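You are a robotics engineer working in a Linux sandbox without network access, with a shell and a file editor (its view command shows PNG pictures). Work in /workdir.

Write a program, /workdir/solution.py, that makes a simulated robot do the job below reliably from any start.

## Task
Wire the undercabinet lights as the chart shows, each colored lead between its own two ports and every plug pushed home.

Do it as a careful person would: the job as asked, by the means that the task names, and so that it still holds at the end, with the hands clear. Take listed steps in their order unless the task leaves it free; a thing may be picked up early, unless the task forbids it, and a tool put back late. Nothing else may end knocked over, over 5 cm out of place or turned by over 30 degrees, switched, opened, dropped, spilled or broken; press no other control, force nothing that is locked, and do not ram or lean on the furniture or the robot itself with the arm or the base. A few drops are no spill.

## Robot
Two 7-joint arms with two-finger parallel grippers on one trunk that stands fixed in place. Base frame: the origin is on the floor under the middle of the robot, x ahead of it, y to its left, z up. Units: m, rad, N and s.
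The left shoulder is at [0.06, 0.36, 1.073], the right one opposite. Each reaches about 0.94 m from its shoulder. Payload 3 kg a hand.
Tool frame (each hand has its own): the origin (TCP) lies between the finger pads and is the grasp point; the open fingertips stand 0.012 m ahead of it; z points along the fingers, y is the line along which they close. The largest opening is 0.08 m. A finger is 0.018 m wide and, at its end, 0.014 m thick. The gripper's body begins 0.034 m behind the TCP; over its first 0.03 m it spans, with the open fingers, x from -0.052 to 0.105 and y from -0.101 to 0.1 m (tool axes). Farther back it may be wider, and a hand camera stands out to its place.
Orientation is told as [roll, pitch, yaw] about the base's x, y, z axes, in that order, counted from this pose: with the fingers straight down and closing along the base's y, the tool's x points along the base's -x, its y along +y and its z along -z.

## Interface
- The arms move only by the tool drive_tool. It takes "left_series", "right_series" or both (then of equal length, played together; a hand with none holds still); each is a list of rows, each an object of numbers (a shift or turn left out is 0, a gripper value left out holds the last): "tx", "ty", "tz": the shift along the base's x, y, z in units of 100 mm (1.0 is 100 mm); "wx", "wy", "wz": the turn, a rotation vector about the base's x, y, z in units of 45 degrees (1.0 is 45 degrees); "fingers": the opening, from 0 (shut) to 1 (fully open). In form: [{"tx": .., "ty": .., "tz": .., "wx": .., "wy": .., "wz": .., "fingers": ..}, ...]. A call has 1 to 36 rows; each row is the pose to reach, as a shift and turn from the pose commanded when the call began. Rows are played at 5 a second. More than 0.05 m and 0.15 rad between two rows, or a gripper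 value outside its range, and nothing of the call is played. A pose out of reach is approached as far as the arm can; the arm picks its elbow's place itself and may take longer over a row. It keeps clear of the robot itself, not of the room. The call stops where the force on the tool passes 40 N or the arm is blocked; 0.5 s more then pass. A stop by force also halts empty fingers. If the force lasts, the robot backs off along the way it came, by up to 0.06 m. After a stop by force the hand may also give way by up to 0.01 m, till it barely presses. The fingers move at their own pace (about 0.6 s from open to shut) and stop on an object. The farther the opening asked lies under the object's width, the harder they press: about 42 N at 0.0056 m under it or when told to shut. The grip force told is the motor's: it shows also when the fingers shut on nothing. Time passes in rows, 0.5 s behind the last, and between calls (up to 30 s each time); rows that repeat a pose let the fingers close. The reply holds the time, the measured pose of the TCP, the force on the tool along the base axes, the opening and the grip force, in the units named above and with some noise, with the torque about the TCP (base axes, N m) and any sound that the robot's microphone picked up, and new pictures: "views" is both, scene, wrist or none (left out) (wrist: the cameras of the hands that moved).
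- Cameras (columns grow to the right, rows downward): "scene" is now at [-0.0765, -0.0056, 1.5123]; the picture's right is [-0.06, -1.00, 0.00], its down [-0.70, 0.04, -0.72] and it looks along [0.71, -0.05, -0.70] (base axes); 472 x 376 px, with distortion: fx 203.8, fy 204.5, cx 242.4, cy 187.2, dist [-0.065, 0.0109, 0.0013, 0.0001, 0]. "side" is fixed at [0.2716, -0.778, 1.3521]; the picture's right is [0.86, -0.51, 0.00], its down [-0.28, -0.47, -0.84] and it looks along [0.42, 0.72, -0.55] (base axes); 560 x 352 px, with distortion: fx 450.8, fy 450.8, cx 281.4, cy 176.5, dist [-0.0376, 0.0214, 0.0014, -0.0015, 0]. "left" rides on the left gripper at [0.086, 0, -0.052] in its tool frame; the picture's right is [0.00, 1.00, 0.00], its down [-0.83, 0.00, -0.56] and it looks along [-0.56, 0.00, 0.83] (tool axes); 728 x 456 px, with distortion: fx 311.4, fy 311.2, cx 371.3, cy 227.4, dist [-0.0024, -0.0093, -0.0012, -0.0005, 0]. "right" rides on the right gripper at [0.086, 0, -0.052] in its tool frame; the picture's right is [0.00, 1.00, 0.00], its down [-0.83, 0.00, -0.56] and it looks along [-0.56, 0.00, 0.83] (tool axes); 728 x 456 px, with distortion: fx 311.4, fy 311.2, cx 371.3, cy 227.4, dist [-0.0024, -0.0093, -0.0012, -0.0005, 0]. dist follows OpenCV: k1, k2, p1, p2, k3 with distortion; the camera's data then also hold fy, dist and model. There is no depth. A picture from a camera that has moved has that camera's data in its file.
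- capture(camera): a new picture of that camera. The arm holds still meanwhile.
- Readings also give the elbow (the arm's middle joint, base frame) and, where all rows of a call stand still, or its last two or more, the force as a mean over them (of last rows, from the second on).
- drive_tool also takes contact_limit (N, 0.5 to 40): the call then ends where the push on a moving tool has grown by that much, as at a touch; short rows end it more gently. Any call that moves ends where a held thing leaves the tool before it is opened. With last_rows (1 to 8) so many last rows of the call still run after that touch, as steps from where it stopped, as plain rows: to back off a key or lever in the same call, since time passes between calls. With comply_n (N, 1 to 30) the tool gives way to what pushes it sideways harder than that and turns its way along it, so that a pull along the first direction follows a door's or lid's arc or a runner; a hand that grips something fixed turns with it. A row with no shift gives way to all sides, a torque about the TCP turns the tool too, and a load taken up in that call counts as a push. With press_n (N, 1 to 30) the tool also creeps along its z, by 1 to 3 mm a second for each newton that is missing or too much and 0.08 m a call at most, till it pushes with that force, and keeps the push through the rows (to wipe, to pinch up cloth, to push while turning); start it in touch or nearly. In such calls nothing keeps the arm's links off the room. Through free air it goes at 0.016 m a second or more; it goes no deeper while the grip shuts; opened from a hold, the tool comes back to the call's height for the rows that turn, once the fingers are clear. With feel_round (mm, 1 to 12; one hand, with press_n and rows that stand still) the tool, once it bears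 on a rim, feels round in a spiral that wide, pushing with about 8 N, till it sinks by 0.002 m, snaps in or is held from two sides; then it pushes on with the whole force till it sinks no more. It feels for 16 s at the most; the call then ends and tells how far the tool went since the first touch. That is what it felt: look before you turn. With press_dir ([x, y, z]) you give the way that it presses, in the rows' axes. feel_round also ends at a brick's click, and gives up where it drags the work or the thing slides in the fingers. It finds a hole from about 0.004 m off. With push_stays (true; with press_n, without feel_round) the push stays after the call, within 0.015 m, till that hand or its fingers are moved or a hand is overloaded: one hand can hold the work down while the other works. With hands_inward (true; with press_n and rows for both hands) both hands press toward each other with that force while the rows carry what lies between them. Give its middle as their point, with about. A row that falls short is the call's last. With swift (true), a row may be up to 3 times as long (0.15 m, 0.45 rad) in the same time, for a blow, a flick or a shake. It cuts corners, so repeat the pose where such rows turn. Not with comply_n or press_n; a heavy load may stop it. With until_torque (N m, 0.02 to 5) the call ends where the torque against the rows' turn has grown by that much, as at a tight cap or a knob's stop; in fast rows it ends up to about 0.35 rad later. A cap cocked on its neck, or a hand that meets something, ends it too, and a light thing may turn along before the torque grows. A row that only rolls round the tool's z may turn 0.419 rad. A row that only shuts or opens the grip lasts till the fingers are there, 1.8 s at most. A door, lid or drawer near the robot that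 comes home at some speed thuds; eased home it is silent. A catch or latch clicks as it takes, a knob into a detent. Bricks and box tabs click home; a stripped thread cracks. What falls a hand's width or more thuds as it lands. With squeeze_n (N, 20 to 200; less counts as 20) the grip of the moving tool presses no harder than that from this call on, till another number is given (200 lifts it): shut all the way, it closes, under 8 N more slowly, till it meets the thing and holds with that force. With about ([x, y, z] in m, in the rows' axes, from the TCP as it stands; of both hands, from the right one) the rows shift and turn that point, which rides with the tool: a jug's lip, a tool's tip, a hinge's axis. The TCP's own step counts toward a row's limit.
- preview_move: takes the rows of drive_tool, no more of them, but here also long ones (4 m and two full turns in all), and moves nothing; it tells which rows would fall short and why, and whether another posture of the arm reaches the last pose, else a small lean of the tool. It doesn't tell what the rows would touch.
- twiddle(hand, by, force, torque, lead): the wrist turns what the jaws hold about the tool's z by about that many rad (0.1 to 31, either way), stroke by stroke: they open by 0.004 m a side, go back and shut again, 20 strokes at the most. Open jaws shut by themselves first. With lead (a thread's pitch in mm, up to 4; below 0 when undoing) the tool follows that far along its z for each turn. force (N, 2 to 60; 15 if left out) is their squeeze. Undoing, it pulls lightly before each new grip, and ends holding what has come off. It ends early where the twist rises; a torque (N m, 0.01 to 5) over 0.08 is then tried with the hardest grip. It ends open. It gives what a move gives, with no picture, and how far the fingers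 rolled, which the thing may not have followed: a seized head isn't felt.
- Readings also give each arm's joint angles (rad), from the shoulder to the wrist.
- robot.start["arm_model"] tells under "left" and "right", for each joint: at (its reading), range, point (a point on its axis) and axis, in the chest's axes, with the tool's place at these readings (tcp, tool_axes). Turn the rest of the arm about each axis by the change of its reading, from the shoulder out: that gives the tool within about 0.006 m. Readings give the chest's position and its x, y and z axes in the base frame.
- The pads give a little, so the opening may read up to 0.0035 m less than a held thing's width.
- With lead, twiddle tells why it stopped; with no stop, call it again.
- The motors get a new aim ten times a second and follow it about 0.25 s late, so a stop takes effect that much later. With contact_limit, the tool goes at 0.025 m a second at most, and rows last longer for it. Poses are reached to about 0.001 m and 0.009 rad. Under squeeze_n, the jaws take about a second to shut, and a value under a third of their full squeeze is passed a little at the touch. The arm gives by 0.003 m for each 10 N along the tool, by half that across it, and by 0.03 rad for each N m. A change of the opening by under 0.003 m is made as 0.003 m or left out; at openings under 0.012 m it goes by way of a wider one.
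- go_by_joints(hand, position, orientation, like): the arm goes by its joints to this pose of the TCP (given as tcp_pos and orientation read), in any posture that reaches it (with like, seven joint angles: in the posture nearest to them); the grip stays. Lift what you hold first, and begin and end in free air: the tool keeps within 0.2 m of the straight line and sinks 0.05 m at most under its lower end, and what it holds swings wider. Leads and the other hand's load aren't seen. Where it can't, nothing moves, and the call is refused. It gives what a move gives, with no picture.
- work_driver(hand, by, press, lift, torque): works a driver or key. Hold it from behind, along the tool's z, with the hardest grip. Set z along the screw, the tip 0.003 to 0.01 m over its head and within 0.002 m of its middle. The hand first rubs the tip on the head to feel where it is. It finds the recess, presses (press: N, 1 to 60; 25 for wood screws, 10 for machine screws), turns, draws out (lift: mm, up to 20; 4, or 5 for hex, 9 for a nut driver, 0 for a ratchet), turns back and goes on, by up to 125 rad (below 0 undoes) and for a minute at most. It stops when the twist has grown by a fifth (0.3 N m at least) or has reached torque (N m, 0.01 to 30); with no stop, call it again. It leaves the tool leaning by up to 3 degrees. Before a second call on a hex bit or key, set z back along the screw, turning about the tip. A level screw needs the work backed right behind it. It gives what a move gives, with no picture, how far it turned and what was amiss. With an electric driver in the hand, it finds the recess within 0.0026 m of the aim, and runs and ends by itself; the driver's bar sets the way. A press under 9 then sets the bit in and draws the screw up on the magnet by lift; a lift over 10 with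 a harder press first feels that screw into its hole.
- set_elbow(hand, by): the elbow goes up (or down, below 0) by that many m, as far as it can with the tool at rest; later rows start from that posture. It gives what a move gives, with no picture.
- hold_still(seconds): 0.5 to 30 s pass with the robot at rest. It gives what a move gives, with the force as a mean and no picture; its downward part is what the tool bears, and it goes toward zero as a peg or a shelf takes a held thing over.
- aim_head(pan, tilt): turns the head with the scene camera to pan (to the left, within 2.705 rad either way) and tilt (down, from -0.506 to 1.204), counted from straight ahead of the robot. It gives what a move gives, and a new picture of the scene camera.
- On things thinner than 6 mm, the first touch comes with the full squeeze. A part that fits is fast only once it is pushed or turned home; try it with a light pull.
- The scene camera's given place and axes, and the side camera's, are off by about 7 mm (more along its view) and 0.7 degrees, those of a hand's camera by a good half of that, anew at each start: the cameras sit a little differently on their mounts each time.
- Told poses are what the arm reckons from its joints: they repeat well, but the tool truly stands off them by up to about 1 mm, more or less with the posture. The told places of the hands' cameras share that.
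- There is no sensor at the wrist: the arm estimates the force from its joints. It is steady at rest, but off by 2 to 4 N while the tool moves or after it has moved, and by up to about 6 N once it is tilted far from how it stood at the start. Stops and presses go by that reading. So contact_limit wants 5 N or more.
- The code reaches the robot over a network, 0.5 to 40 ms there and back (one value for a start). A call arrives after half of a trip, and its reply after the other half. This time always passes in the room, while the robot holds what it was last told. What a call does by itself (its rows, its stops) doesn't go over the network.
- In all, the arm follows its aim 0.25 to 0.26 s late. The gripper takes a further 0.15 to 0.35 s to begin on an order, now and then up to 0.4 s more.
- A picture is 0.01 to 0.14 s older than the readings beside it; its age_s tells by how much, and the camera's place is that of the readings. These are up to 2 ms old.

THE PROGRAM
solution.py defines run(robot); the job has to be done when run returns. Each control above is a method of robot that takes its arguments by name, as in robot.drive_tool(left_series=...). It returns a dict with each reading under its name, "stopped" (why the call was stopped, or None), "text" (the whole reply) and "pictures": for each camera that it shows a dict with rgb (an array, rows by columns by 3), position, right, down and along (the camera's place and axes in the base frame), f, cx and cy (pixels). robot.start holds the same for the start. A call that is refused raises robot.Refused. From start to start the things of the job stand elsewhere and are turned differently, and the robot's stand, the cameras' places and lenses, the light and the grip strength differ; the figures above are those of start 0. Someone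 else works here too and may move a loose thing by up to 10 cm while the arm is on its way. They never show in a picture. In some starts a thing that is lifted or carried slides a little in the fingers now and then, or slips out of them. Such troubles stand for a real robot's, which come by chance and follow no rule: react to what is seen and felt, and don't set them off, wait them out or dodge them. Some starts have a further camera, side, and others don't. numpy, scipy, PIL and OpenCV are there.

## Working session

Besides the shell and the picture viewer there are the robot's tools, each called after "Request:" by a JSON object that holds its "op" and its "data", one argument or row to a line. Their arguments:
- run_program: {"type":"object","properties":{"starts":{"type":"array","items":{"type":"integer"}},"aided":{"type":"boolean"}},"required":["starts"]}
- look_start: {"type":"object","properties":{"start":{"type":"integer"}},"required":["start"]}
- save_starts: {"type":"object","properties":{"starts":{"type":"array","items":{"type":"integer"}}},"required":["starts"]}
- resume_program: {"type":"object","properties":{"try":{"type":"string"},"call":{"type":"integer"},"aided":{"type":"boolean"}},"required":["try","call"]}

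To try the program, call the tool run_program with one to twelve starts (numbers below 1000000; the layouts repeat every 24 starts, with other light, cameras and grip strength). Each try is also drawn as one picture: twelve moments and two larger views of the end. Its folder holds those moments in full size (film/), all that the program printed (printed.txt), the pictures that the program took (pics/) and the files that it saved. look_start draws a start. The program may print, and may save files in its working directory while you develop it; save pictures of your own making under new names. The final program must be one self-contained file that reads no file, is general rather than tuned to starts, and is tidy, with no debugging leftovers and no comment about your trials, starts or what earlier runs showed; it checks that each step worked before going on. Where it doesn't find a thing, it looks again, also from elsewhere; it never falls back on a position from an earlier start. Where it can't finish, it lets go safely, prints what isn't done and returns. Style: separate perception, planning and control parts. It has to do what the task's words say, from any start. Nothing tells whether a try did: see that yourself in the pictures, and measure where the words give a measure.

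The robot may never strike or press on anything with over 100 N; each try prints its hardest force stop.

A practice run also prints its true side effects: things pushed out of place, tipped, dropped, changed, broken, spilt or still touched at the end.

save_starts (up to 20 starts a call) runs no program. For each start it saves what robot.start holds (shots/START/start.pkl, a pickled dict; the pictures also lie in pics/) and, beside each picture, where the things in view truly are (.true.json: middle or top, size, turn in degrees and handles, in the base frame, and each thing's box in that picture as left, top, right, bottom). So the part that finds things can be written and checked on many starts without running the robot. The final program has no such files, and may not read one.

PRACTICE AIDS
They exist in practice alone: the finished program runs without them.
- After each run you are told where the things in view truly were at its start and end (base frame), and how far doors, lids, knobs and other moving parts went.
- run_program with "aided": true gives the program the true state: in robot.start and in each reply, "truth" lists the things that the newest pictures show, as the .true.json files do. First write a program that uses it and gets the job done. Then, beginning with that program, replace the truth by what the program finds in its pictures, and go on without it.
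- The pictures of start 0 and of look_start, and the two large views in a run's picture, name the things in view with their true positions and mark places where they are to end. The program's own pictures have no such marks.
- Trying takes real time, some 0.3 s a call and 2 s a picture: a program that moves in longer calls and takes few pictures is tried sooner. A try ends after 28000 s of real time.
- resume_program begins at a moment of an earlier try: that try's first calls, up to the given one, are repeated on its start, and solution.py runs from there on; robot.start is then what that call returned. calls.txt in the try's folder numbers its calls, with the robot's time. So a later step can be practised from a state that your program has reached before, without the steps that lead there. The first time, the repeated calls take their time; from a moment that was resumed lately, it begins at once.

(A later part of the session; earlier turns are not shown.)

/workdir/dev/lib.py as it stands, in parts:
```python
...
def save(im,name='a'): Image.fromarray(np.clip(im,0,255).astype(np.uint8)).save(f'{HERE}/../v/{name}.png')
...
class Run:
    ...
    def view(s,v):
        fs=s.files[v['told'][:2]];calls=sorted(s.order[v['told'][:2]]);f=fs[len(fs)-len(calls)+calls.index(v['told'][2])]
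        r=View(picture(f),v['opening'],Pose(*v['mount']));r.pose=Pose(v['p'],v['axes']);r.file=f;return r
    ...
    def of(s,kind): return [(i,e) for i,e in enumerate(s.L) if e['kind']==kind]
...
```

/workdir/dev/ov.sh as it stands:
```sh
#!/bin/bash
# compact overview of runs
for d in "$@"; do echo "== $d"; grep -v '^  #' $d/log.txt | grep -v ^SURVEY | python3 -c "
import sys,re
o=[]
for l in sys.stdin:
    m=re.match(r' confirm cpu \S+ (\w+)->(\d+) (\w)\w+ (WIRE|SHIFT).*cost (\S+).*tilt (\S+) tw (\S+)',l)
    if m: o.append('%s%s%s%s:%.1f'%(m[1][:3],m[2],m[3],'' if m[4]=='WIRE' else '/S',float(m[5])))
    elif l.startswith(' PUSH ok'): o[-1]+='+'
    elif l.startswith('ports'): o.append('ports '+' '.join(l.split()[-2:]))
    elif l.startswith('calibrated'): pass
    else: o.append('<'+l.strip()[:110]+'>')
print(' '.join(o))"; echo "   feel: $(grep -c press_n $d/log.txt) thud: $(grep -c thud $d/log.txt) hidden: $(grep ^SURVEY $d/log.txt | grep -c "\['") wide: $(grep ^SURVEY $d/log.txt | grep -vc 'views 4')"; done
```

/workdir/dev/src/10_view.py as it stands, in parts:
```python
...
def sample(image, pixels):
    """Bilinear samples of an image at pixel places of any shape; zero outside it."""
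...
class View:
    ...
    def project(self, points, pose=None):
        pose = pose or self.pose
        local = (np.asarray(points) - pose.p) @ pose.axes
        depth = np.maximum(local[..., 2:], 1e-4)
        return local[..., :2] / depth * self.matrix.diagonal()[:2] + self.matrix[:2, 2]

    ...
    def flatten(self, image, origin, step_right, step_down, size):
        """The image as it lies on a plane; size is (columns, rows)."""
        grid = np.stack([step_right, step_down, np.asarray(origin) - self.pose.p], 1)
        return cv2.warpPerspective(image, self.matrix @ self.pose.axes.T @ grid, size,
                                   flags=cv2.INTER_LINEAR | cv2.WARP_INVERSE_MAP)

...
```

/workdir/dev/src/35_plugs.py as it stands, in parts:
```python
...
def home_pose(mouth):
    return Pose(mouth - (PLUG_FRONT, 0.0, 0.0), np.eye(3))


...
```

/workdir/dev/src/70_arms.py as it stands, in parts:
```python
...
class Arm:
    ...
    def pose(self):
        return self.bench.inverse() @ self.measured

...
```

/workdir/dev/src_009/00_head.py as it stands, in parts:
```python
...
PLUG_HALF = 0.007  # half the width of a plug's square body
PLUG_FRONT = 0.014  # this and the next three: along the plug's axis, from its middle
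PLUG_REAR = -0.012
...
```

```bash
cd /workdir/dev && cp -r src src_011 && cat t28.py && ls ../runs | tail -30 && ./ov.sh ../runs/011_start10 && python3 t28.py 011_start10 10 | tail -5
```

```text
from lib import *
R=Run(sys.argv[1]);port=int(sys.argv[2]);c=R.chart[port];m=R.ports[port];t=[]
for i,e in R.of('inspect'):
    V=[R.view(v) for v in e['views']]
    p=fit_plug(V,c,home_pose(m).shifted((-0.002,0,0)),np.array([0.008,0.001,0.001,0.01,0.01,0.02]))
    tr=[np.round(x['centre'],4).tolist() for x in (e['truth'] or []) if c+' plug' in x['name']] if isinstance(e['truth'],list) else e['truth']
    print(np.round((p.p-home_pose(m).p)*1000,1),tr)
    for v in V:
        if abs(v.pose.p[1]-m[1])<0.25: t+=[crop_overlay(v,p)[::-1,::-1],crop_overlay(v,p,img=np.repeat((v.evidence[c][...,None]*127+128).astype(np.uint8),3,2))[::-1,::-1]]
save(grid(t,4))
003_start0
004_start0
005_start0
006_start0
007_start1
007_start12
007_start13
007_start14
007_start4
007_start9
008_start1
008_start12
008_start13
008_start4
009_start13
009_start2
009_start3
009_start5
010_start2
010_start3
011_start10
011_start11
011_start15
011_start16
011_start17
011_start6
011_start7
011_start8
== ../runs/011_start10
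ports 0.0345 ryrykbkbgwwg whi9r:0.3+ gre11r:0.3+ gre8r:0.3+ whi10r:0.3+ red0l:0.4+ bla4l:0.3+ yel1l:0.4+ bla6r:0.7+ blu7r:0.5+ red2l:1.6+ blu5l/S:3.7 blu5l:1.5+ yel3l/S:5.1 yel3l:0.5+ <INSPECT [-0.7, -1.5, -0.9, -1.7, -1.0, -0.7, -1.0, -0.7, -0.8, 0.5, -4.2, 0.2]> whi10r/S:2.9 whi10r/S:2.9 whi10r/S:2.9 whi10r/S:2.9 whi10r/S:2.9 whi10r/S:2.9 whi10r/S:2.9 whi10r:0.9 <PIN 6.0>+ <INSPECT [-1.1, -1.9, -1.1, -2.0, -1.4, -0.9, -1.0, -0.6, -0.6, 0.4, -5.8, 0.1]> whi10r:0.4+ <INSPECT [-1.0, -2.9, -1.3, -2.1, -1.5, -0.8, -1.0, -0.7, -0.9, 0.0, -3.5, 0.1]> <END 693.0>
   feel: 1 thud: 0 hidden: 7 wide: 7
[-4.2 -0.3  0.3] [[0.786, -0.139, 0.775], [0.786, -0.214, 0.775]]
[-5.8 -0.1 -0.1] [[0.786, -0.139, 0.775], [0.78, -0.214, 0.775]]
[-3.5 -0.5  0.3] [[0.786, -0.139, 0.775], [0.786, -0.214, 0.775]]
```

View /workdir/v/a.png

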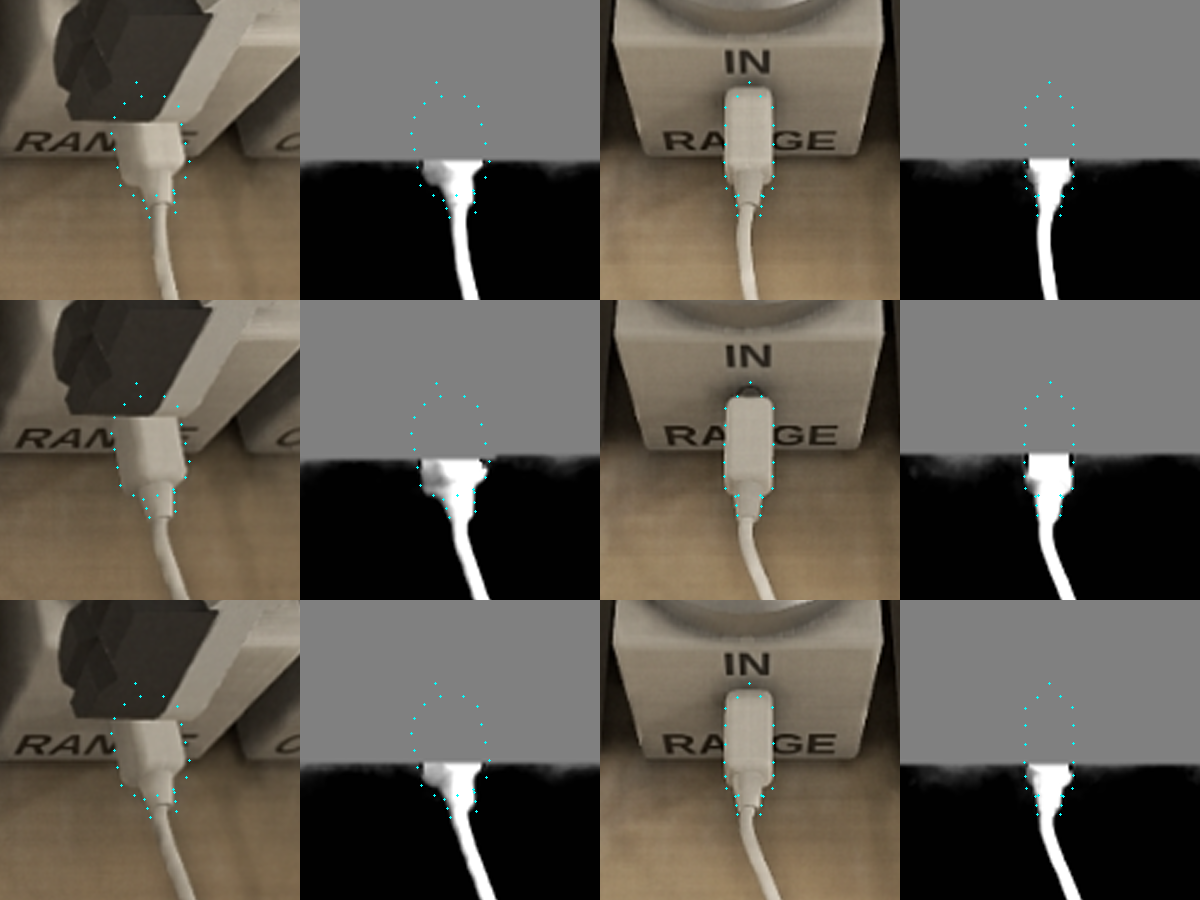

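```bash
cd /workdir/dev && cat > t31.py <<'EOF'
from lib import *
def cross_edges(view, places, axes):
    logs = np.log(cv2.GaussianBlur(view.rgb.astype(np.float32), (0, 0), 0.8) + 12.0)
    steps = cv2.Sobel(logs, -1, 0, 1, ksize=1) * cv2.erode(view.clear,np.ones((5,5)))[...,None]
    across, beside_cord = np.linspace(-1.0, 1.0, 8), np.r_[np.linspace(-1.0, -0.75, 4), np.linspace(0.75, 1.0, 4)]
    edges = np.array([[(x, y, z) for y in ys] for x, ys, z in ((PLUG_FRONT, 0.0047 * across, PLUG_HALF),
                                                               (PLUG_REAR, 0.0057 * across, PLUG_HALF),
                                                               (PLUG_REAR, 0.0063 * beside_cord, -PLUG_HALF))])
    points = np.einsum("nij,ekj->neki", axes, 0.96 * edges) + places[:, None, None]
    contrast = np.linalg.norm(np.median(sample(steps, view.project(points)), axis=2), axis=-1)
    return np.tanh(contrast / 0.18)
gaps=np.arange(-0.004,0.0125,0.00025)
tiles=[]
for name in sys.argv[1:]:
    R=Run(name)
    for i,e in R.of('inspect'):
        V=[R.view(v) for v in e['views']]
        o=[];o2=[]
        for c,m in zip(R.chart,R.ports):
            h=home_pose(m)
            S=0
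            for v in V:
                w=(0.17/np.linalg.norm(h.p-v.pose.p))**4
                S=S+w*cross_edges(v,h.p-gaps[:,None]*[1,0,0],np.tile(np.eye(3),(len(gaps),1,1)))@(2.,1.,1.)
            k=S.argmax();o.append(round(gaps[k]*1000,1));far=abs(gaps-gaps[k])>0.003;o2.append(round(float(S[far].max()/S[k]),1))
        print(name,[float(x) for x in o],o2)
EOF
python3 t31.py 009_start13 009_start2 009_start3 009_start5 011_start{6,7,8,10,11,15,16,17} 2>&1 | tail -20
```

```text
009_start13 [0.0, 0.3, 0.3, -1.2, -1.2, 0.5, -2.5, 2.0, 2.0, 2.3, 2.8, 0.8] [0.7, 0.9, 0.8, 1.0, 0.7, 0.8, 1.0, 0.8, 0.7, 0.7, 0.8, 0.7]
009_start3 [-1.5, -2.2, -1.7, 0.5, -0.5, -0.2, 2.3, 2.5, 2.8, 1.8, 2.8, 1.3] [0.5, 0.8, 0.6, 0.9, 0.9, 0.8, 1.0, 0.8, 0.8, 0.8, 0.6, 0.4]
009_start5 [0.3, 0.8, -0.7, 1.0, -1.2, 0.8, -4.0, 2.0, 3.5, 2.8, 2.0, 0.8] [0.7, 0.9, 0.6, 0.8, 0.6, 0.8, 0.8, 0.8, 0.8, 0.5, 0.8, 0.6]
011_start6 [1.3, 0.3, 1.3, 0.3, 0.3, 1.5, -0.2, 1.8, 2.0, 2.3, 3.0, 3.0] [0.8, 0.8, 0.7, 0.9, 0.6, 0.7, 0.9, 0.8, 0.8, 0.8, 0.7, 0.9]
011_start7 [2.0, -1.0, 0.8, 2.5, 0.3, 1.0, -3.5, 1.5, 1.8, -0.2, 1.8, 1.5] [0.8, 0.8, 0.6, 0.8, 0.9, 0.8, 0.9, 0.8, 0.8, 0.8, 0.6, 0.8]
011_start8 [1.3, 1.8, -0.2, -0.2, -0.2, 0.3, -4.0, 2.0, 1.0, 0.8, 0.3, -0.2] [0.7, 0.9, 0.6, 0.8, 0.6, 0.8, 0.8, 0.9, 0.8, 0.7, 0.5, 0.7]
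011_start10 [1.0, -0.5, 1.8, 2.8, 0.0, 0.0, -3.8, -0.5, 1.3, 0.0, 1.5, -0.7] [0.8, 0.9, 0.8, 0.8, 0.6, 0.6, 0.9, 0.8, 0.7, 0.7, 0.6, 0.7]
011_start10 [1.3, 1.8, 0.8, 3.0, 0.0, 1.8, -0.5, 0.0, 1.3, 1.3, 6.8, 1.0] [0.8, 0.9, 0.6, 0.9, 0.6, 0.8, 0.9, 0.7, 0.7, 0.5, 0.7, 0.7]
011_start10 [1.5, 2.0, 1.0, 3.3, 0.3, 0.3, -0.5, -0.5, 1.0, 1.0, 1.3, 1.0] [0.8, 0.9, 0.6, 0.8, 0.7, 0.7, 1.0, 0.8, 0.7, 0.5, 0.5, 0.7]
011_start11 [1.3, 1.0, -0.2, 2.3, -0.5, 1.8, -0.7, 1.8, 1.5, 0.5, 1.3, 1.0] [0.7, 0.8, 0.8, 0.8, 0.8, 0.8, 0.8, 0.8, 0.6, 0.6, 0.6, 0.6]
011_start15 [2.0, 1.8, 1.3, 2.3, 0.0, 1.8, -3.5, -0.2, 1.3, 1.5, 2.5, 1.5] [0.7, 0.9, 0.7, 0.8, 0.7, 0.7, 1.0, 0.8, 0.8, 0.6, 0.6, 0.8]
011_start16 [1.0, -1.2, -0.2, 1.3, -1.5, 1.0, -4.0, 0.8, 1.5, 0.8, 2.5, 1.8] [0.8, 0.9, 0.8, 0.9, 0.7, 0.8, 1.0, 0.8, 0.7, 0.7, 0.5, 0.8]
011_start17 [2.3, 0.8, 1.0, 3.3, 0.5, 1.0, -3.8, 1.5, 1.8, 1.5, 2.0, 0.3] [0.7, 0.9, 0.6, 0.7, 0.6, 0.7, 0.9, 0.7, 0.8, 0.8, 0.7, 0.6]
```

```bash
cd /workdir/dev && cat > t32.py <<'EOF'
from lib import *
rows=[]
for name in sys.argv[1:]:
    name,k=(name.split(':')+['0'])[:2]
    R=Run(name)
    i,e=R.of('inspect')[int(k)]
    V=[R.view(v) for v in e['views']]
    t=[]
    for c,m in zip(R.chart,R.ports):
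        v=min(V,key=lambda v:abs(v.pose.p[1]-m[1]))
        st=0.00025
        im=v.flatten(v.rgb,(0.012,m[1]+0.014,m[2]+PLUG_HALF),(0,-st,0),(-st,0,0),(112,260)).copy()
        for x in (0,-0.026): 
            y=int((0.012-x)/st);im[y,:14]=(0,255,255);im[y,-14:]=(0,255,255)
        t.append(im)
    rows.append(np.hstack(t))
save(np.vstack(rows))
EOF
python3 t32.py 009_start5 011_start17 011_start10:1 009_start3
```

```text
(no output)
```

View /workdir/v/a.png

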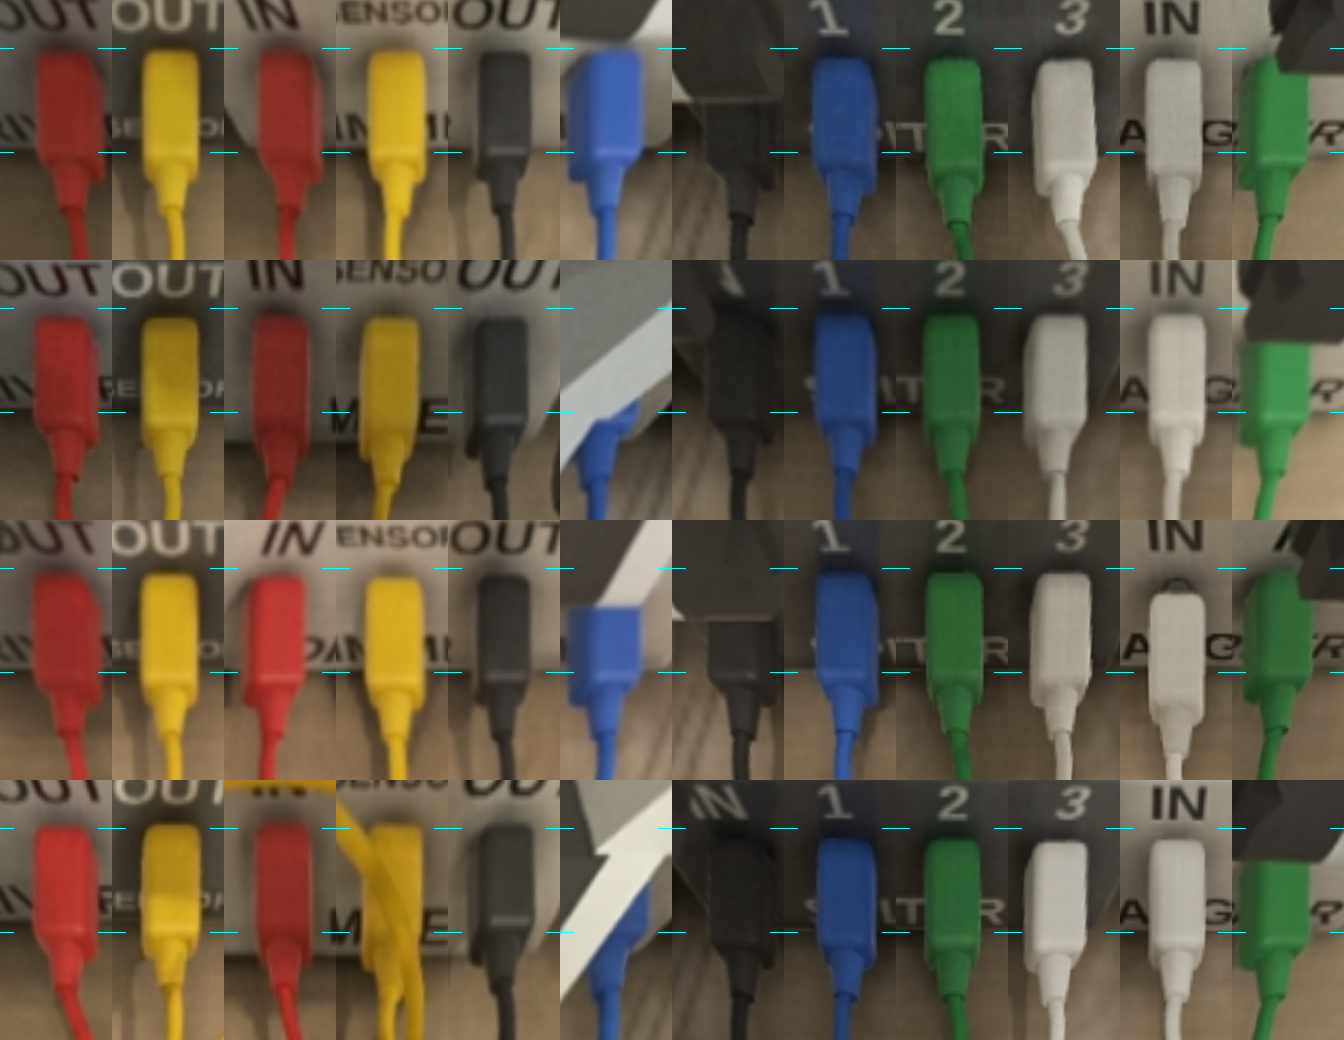

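```bash
cd /workdir/runs && cat 0{07,08,09,11}*/log.txt | grep -o "\['[^]]*heard[^]]*\]" | sed 's/[0-9.]\+/N/g' | sort | uniq -c | sort -rn | head; grep -n -B6 -A3 "pop" 011_start10/log.txt | cut -c1-260 | head -40
```

```text
    163 ['heard: snap']
      2 ['heard: pop']
      1 ['heard: thud']
362- confirm cpu 0.0 white->10 right SHIFT [-170.0, -250.6, 37.0] h-0 r-0 cost 2.86 plug [-20.2, -250.6, 36.0] h6 r0 open 18 tilt 23 tw 0 grip [-30.1, 0.0, 10.1]
363-  #305 drive_tool t 619.5 [('r', 1)]  ([0.7334, -0.2148, 0.805], [1.0, -1.0, -3.0], 0.0176)  
364-  #306 drive_tool t 621.6 [('r', 8)] {'contact_limit': 10.0} ([0.7478, -0.2128, 0.7733], [-1.0, -0.0, -2.0], 0.0176)  
365-  #307 drive_tool t 622.7 [('r', 1)]  ([0.7477, -0.2128, 0.7732], [-1.0, -0.0, -2.0], 0.0029)  
366-  #308 drive_tool t 624.4 [('r', 7)] {'contact_limit': 14.0} ([0.7477, -0.2134, 0.7839], [1.0, 1.0, -6.0], 0.0029) stopped in row 1 (right hand): the force on the tool changed by as much as was asked; the commanded pose now lies on the row's line, as far a
367-  #309 drive_tool t 625.6 [('r', 1)] {'contact_limit': 14.0} ([0.7481, -0.1982, 0.7848], [1.0, -3.0, -6.0], 0.0029)  
368:  #310 drive_tool t 626.8 [('r', 3)] {'contact_limit': 8.0} ([0.747, -0.1951, 0.7749], [1.0, -0.0, -1.0], 0.0029)  ['heard: pop']
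369-  #311 drive_tool t 627.9 [('r', 2)]  ([0.7466, -0.1922, 0.7754], [0.0, 1.0, -2.0], 0.0237)  
370-  #312 drive_tool t 631.9 [('r', 3)] {'contact_limit': 14.0} ([0.7123, -0.1921, 0.8537], [1.0, -1.0, -1.0], 0.0237)  
371-  #313 drive_tool t 633.9 [('l', 7), ('r', 7)] {'views': 'wrist'}  cat: '007*/log.txt': No such file or directory
```

```bash
cd /workdir/runs && for f in 009*/log.txt 011*/log.txt; do grep -H -B7 -A8 "PUSH FAILED" $f | cut -c1-250 | sed 's/log.txt//; s/drive_tool //; s/contact_limit/cl/'; done | head -70
```

```text
009_start13/-  #101 t 190.8 [('r', 7)] {'views': 'wrist'} ([0.7413, -0.3644, 0.7797], [0.0, 0.0, 1.0], 0.0132)  
009_start13/-  #102 t 193.2 [('r', 8)] {'cl': 12.0} ([0.7713, -0.3639, 0.7789], [-1.0, 0.0, 1.0], 0.0132) stopped in row 8 (right hand): the force on the tool changed by as much as was asked; the commanded pose now lies o
009_start13/-  #103 t 194.7 [('r', 5)] {'cl': 33.0} ([0.7733, -0.364, 0.7787], [-1.0, 1.0, -0.0], 0.0131) stopped in row 5 (right hand): the force on the tool changed by as much as was asked; the commanded pose now lies o
009_start13/-  #104 t 211.9 [('r', 2)] {'press_n': 20.0, 'feel_round': 7.0, 'press_dir': [0.999999906681499, -0.00043201503798651536, 0.0]} ([0.7732, -0.3641, 0.7789], [-10.0, -0.0, 2.0], 0.0131)  
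009_start13/-  #105 t 213.1 [('r', 4)] {'cl': 40.0} ([0.7746, -0.3639, 0.7783], [-5.0, 1.0, 3.0], 0.0132) stopped in row 4 (right hand): the force on the tool passed its limit at 48 N (the readings are from after the stop
009_start13/-  #106 t 214.0 [('r', 1)] {'cl': 5.0} ([0.7745, -0.364, 0.7781], [1.0, 2.0, -2.0], 0.0131)  
009_start13/-  #107 t 215.4 [('r', 4)] {'cl': 10.0} ([0.7745, -0.364, 0.7779], [-1.0, 2.0, 1.0], 0.0131) stopped in row 4 (right hand): the force on the tool changed by as much as was asked; the commanded pose now lies on
009_start13/: PUSH FAILED [-18.0, -264.3, 32.2] h-0 r0
009_start13/-  #108 t 218.0 [('r', 10)]  ([0.6228, -0.3656, 0.7682], [0.0, 1.0, 3.0], 0.0131)  
009_start13/-  #109 t 219.5 [('r', 3)] {'cl': 8.0} ([0.6233, -0.3648, 0.7605], [1.0, 2.0, 4.0], 0.0131) stopped in row 3 (right hand): the force on the tool changed by as much as was asked; the commanded pose now lies on 
009_start13/-  #110 t 220.9 [('r', 2)]  ([0.6229, -0.366, 0.759], [2.0, 0.0, -1.0], 0.0241)  
009_start13/-  #111 t 222.2 [('r', 4)]  ([0.595, -0.3657, 0.8543], [2.0, -1.0, 1.0], 0.0241)  
009_start13/-  #112 t 224.7 [('l', 10), ('r', 10)] {'views': 'wrist'}  
009_start13/-  #113 t 226.1 [('l', 4), ('r', 4)] {'views': 'wrist'}  
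009_start13/-SURVEY 8 cpu 1.4 views 4 plugs 12  filled [1, 2, 3, 5, 6, 8, 11] white->10 right WIRE cost 0.70 plug [-171.4, -242.9, 12.4] h39 r-5 open 27 tilt 12 tw 0 grip [-5.0, 0.0, 7.2]
009_start13/-  #114 t 229.6 [('l', 8), ('r', 8)]   
009_start3/- PIN 6.3
009_start3/-  #42 t 88.0 [('l', 9)] {'cl': 12.0} ([0.7698, 0.0356, 0.7755], [-1.0, -0.0, -1.0], 0.013) stopped in row 9 (left hand): the force on the tool changed by as much as was asked; the commanded pose now lies on th
009_start3/-  #43 t 89.5 [('l', 6)] {'cl': 33.0} ([0.7699, 0.0343, 0.7742], [-4.0, 0.0, -0.0], 0.0131) stopped in row 5 (left hand): the force on the tool changed by as much as was asked; the commanded pose now lies on th
009_start3/-  #44 t 106.2 [('l', 2)] {'press_n': 20.0, 'feel_round': 7.0, 'press_dir': [0.9999999793366486, -0.00020328970229540577, 0.0]} ([0.7702, 0.0336, 0.7809], [-9.0, 2.0, 1.0], 0.013)  
009_start3/-  #45 t 107.5 [('l', 5)] {'cl': 40.0} ([0.7705, 0.0322, 0.7785], [-2.0, -0.0, 0.0], 0.0131) stopped in row 4 (left hand): the force on the tool passed its limit at 48 N (the readings are from after the stop); 
009_start3/-  #46 t 108.2 [('l', 1)] {'cl': 5.0} ([0.7701, 0.0337, 0.7812], [-2.0, -2.0, -1.0], 0.0131)  
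009_start3/-  #47 t 109.1 [('l', 2)] {'cl': 10.0} ([0.7693, 0.0342, 0.7816], [1.0, -2.0, -0.0], 0.0131)  
009_start3/: PUSH FAILED [-23.1, 180.3, 37.7] h-0 r0
009_start3/-  #48 t 111.2 [('l', 8)]  ([0.6687, 0.0349, 0.7717], [0.0, -2.0, 1.0], 0.0131)  
009_start3/-  #49 t 112.3 [('l', 3)] {'cl': 8.0} ([0.6688, 0.0351, 0.7598], [1.0, -1.0, 1.0], 0.0131)  
009_start3/-  #50 t 113.5 [('l', 2)]  ([0.669, 0.035, 0.7607], [1.0, -1.0, 0.0], 0.0242)  
009_start3/-  #51 t 114.8 [('l', 4)]  ([0.638, 0.0357, 0.8584], [0.0, -1.0, 0.0], 0.0242)  
009_start3/-  #52 t 116.7 [('l', 6), ('r', 6)] {'views': 'wrist'}  
009_start3/-  #53 t 118.1 [('l', 4), ('r', 4)] {'views': 'wrist'}  
009_start3/-SURVEY 3 cpu 1.4 views 4 plugs 12  filled [5, 10] black->6 right WIRE cost 0.39 plug [-45.0, -68.9, 6.7] h2 r-0 open 27 tilt 12 tw 0 grip [-4.6, -0.0, 9.3]
009_start3/-  #54 t 121.7 [('l', 8), ('r', 8)]   
011_start11/-  #170 capture t 345.1 [] {'camera': 'right'}  
011_start11/- PIN -4.2
011_start11/-  #171 t 347.1 [('r', 7)] {'cl': 12.0} ([0.7668, -0.4565, 0.7874], [-0.0, 1.0, -0.0], 0.0131) stopped in row 7 (right hand): the force on the tool changed by as much as was asked; the commanded pose now lies 
011_start11/-  #172 t 364.5 [('r', 2)] {'press_n': 20.0, 'feel_round': 7.0, 'press_dir': [0.9999975135714497, -0.0022299889950698486, 0.0]} ([0.7724, -0.4562, 0.7873], [-8.0, 15.0, -3.0], 0.0131)  
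011_start11/-  #173 t 365.7 [('r', 4)] {'cl': 40.0} ([0.7749, -0.4566, 0.7875], [-9.0, 3.0, 3.0], 0.0131) stopped in row 4 (right hand): the force on the tool passed its limit at 52 N (the readings are from after the stop
011_start11/-  #174 t 366.4 [('r', 1)] {'cl': 5.0} ([0.7747, -0.4566, 0.787], [-4.0, 2.0, 1.0], 0.0131)  
011_start11/-  #175 t 367.7 [('r', 3)] {'cl': 10.0} ([0.7746, -0.4565, 0.7868], [-1.0, 1.0, 1.0], 0.0131) stopped in row 3 (right hand): the force on the tool changed by as much as was asked; the commanded pose now lies o
011_start11/: PUSH FAILED [-18.2, -337.7, 32.7] h0 r0
011_start11/-  #176 t 368.7 [('r', 7)] {'cl': 14.0} ([0.7722, -0.4562, 0.7874], [-6.0, 2.0, 2.0], 0.0131) stopped in row 1 (right hand): the force on the tool changed by as much as was asked; the commanded pose now lies o
011_start11/-  #177 t 370.2 [('r', 1)] {'cl': 14.0} ([0.7504, -0.4499, 0.7865], [1.0, -0.0, -0.0], 0.0131)  
011_start11/-  #178 t 372.0 [('r', 6)] {'cl': 8.0} ([0.7504, -0.4497, 0.7587], [-0.0, 0.0, 4.0], 0.0131)  
011_start11/-  #179 t 373.3 [('r', 2)]  ([0.7502, -0.4495, 0.7584], [-0.0, 1.0, 1.0], 0.0241)  
011_start11/-  #180 t 377.9 [('r', 4)] {'cl': 14.0} ([0.7082, -0.45, 0.8514], [0.0, 0.0, -1.0], 0.0241)  
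011_start11/-  #181 t 380.6 [('l', 10), ('r', 10)] {'views': 'wrist'}  
011_start11/-  #182 t 381.9 [('l', 4), ('r', 4)] {'views': 'wrist'}  
011_start11/-SURVEY 12 cpu 0.9 views 4 plugs 12  filled [0, 1, 2, 3, 5, 6, 7, 8, 9, 10] green->11 right WIRE cost 0.97 plug [-43.7, -329.0, 7.0] h-41 r0 open 34 tilt 24 tw 20 grip [-3.6, 0.0, 11.3]
011_start15/-  #183 capture t 385.7 [] {'camera': 'left'}  
011_start15/- PIN 4.0
011_start15/-  #184 t 387.2 [('l', 8)] {'cl': 12.0} ([0.755, 0.2537, 0.7826], [0.0, -0.0, -3.0], 0.0128) stopped in row 5 (left hand): the force on the tool changed by as much as was asked; the commanded pose now lies on 
011_start15/-  #185 t 404.4 [('l', 2)] {'press_n': 20.0, 'feel_round': 7.0, 'press_dir': [0.9999991354317862, -0.0013149660376612882, 0.0]} ([0.7616, 0.2557, 0.7819], [-6.0, -4.0, -2.0], 0.0128)  
011_start15/-  #186 t 406.0 [('l', 7)] {'cl': 40.0} ([0.7707, 0.2553, 0.7803], [-1.0, 1.0, 0.0], 0.0132) stopped in row 6 (left hand): the force on the tool passed its limit at 46 N (the readings are from after the stop);
011_start15/-  #187 t 406.7 [('l', 1)] {'cl': 5.0} ([0.7708, 0.2549, 0.7797], [0.0, 1.0, -4.0], 0.013)  
011_start15/-  #188 t 407.4 [('l', 1)] {'cl': 10.0} ([0.7708, 0.2549, 0.7797], [0.0, 0.0, -5.0], 0.013)  
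011_start15/: PUSH FAILED [-23.9, 278.6, 31.1] h0 r-1
011_start15/-  #189 t 408.5 [('l', 7)] {'cl': 14.0} ([0.7693, 0.2548, 0.7813], [-4.0, 0.0, -0.0], 0.013) stopped in row 1 (left hand): the force on the tool changed by as much as was asked; the commanded pose now lies on 
011_start15/-  #190 t 409.5 [('l', 1)] {'cl': 14.0} ([0.7682, 0.255, 0.7807], [-3.0, 0.0, -2.0], 0.013) stopped in row 1 (left hand): the force on the tool changed by as much as was asked; the commanded pose now lies on t
011_start15/-  #191 t 410.5 [('l', 5)] {'cl': 8.0} ([0.7681, 0.2549, 0.7805], [-2.0, 0.0, -2.0], 0.013) stopped in row 2 (left hand): the force on the tool changed by as much as was asked; the commanded pose now lies on t
011_start15/-  #192 t 411.8 [('l', 2)]  ([0.769, 0.2548, 0.7806], [-0.0, 0.0, -2.0], 0.024)  
011_start15/-  #193 t 415.5 [('l', 3)] {'cl': 14.0} ([0.7449, 0.2557, 0.8565], [0.0, 0.0, -2.0], 0.024)  
011_start15/-  #194 t 417.6 [('l', 8), ('r', 8)] {'views': 'wrist'}  
011_start15/-  #195 t 419.8 [('l', 4), ('r', 4)] {'views': 'wrist'}  
011_start15/-SURVEY 13 cpu 1.2 views 4 plugs 12  filled [0, 2, 3, 4, 5, 6, 7, 8, 9, 10, 11] yellow->1 left WIRE cost 0.43 plug [-20.6, 276.7, 26.5] h8 r8 open 27 tilt 18 tw 0 grip [-4.2, -0.0, 9.6]
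--
011_start15/- PIN 6.8
011_start15/-  #203 t 434.2 [('l', 8)] {'cl': 12.0} ([0.7731, 0.2545, 0.776], [-10.0, 0.0, 2.0], 0.0132)  
011_start15/-  #204 t 435.5 [('l', 4)] {'cl': 33.0} ([0.7762, 0.2548, 0.7736], [-36.0, 2.0, 6.0], 0.0136)  
011_start15/-  #205 t 452.2 [('l', 2)] {'press_n': 20.0, 'feel_round': 7.0, 'press_dir': [0.9999991354317862, -0.0013149660376612882, 0.0]} ([0.7755, 0.2549, 0.7734], [-3.0, -8.0, -6.0], 0.0132)  
011_start15/-  #206 t 453.6 [('l', 4)] {'cl': 40.0} ([0.7779, 0.2545, 0.7714], [1.0, 1.0, -2.0], 0.0134) stopped in row 4 (left hand): the force on the tool passed its limit at 41 N (the readings are from after the stop);
```

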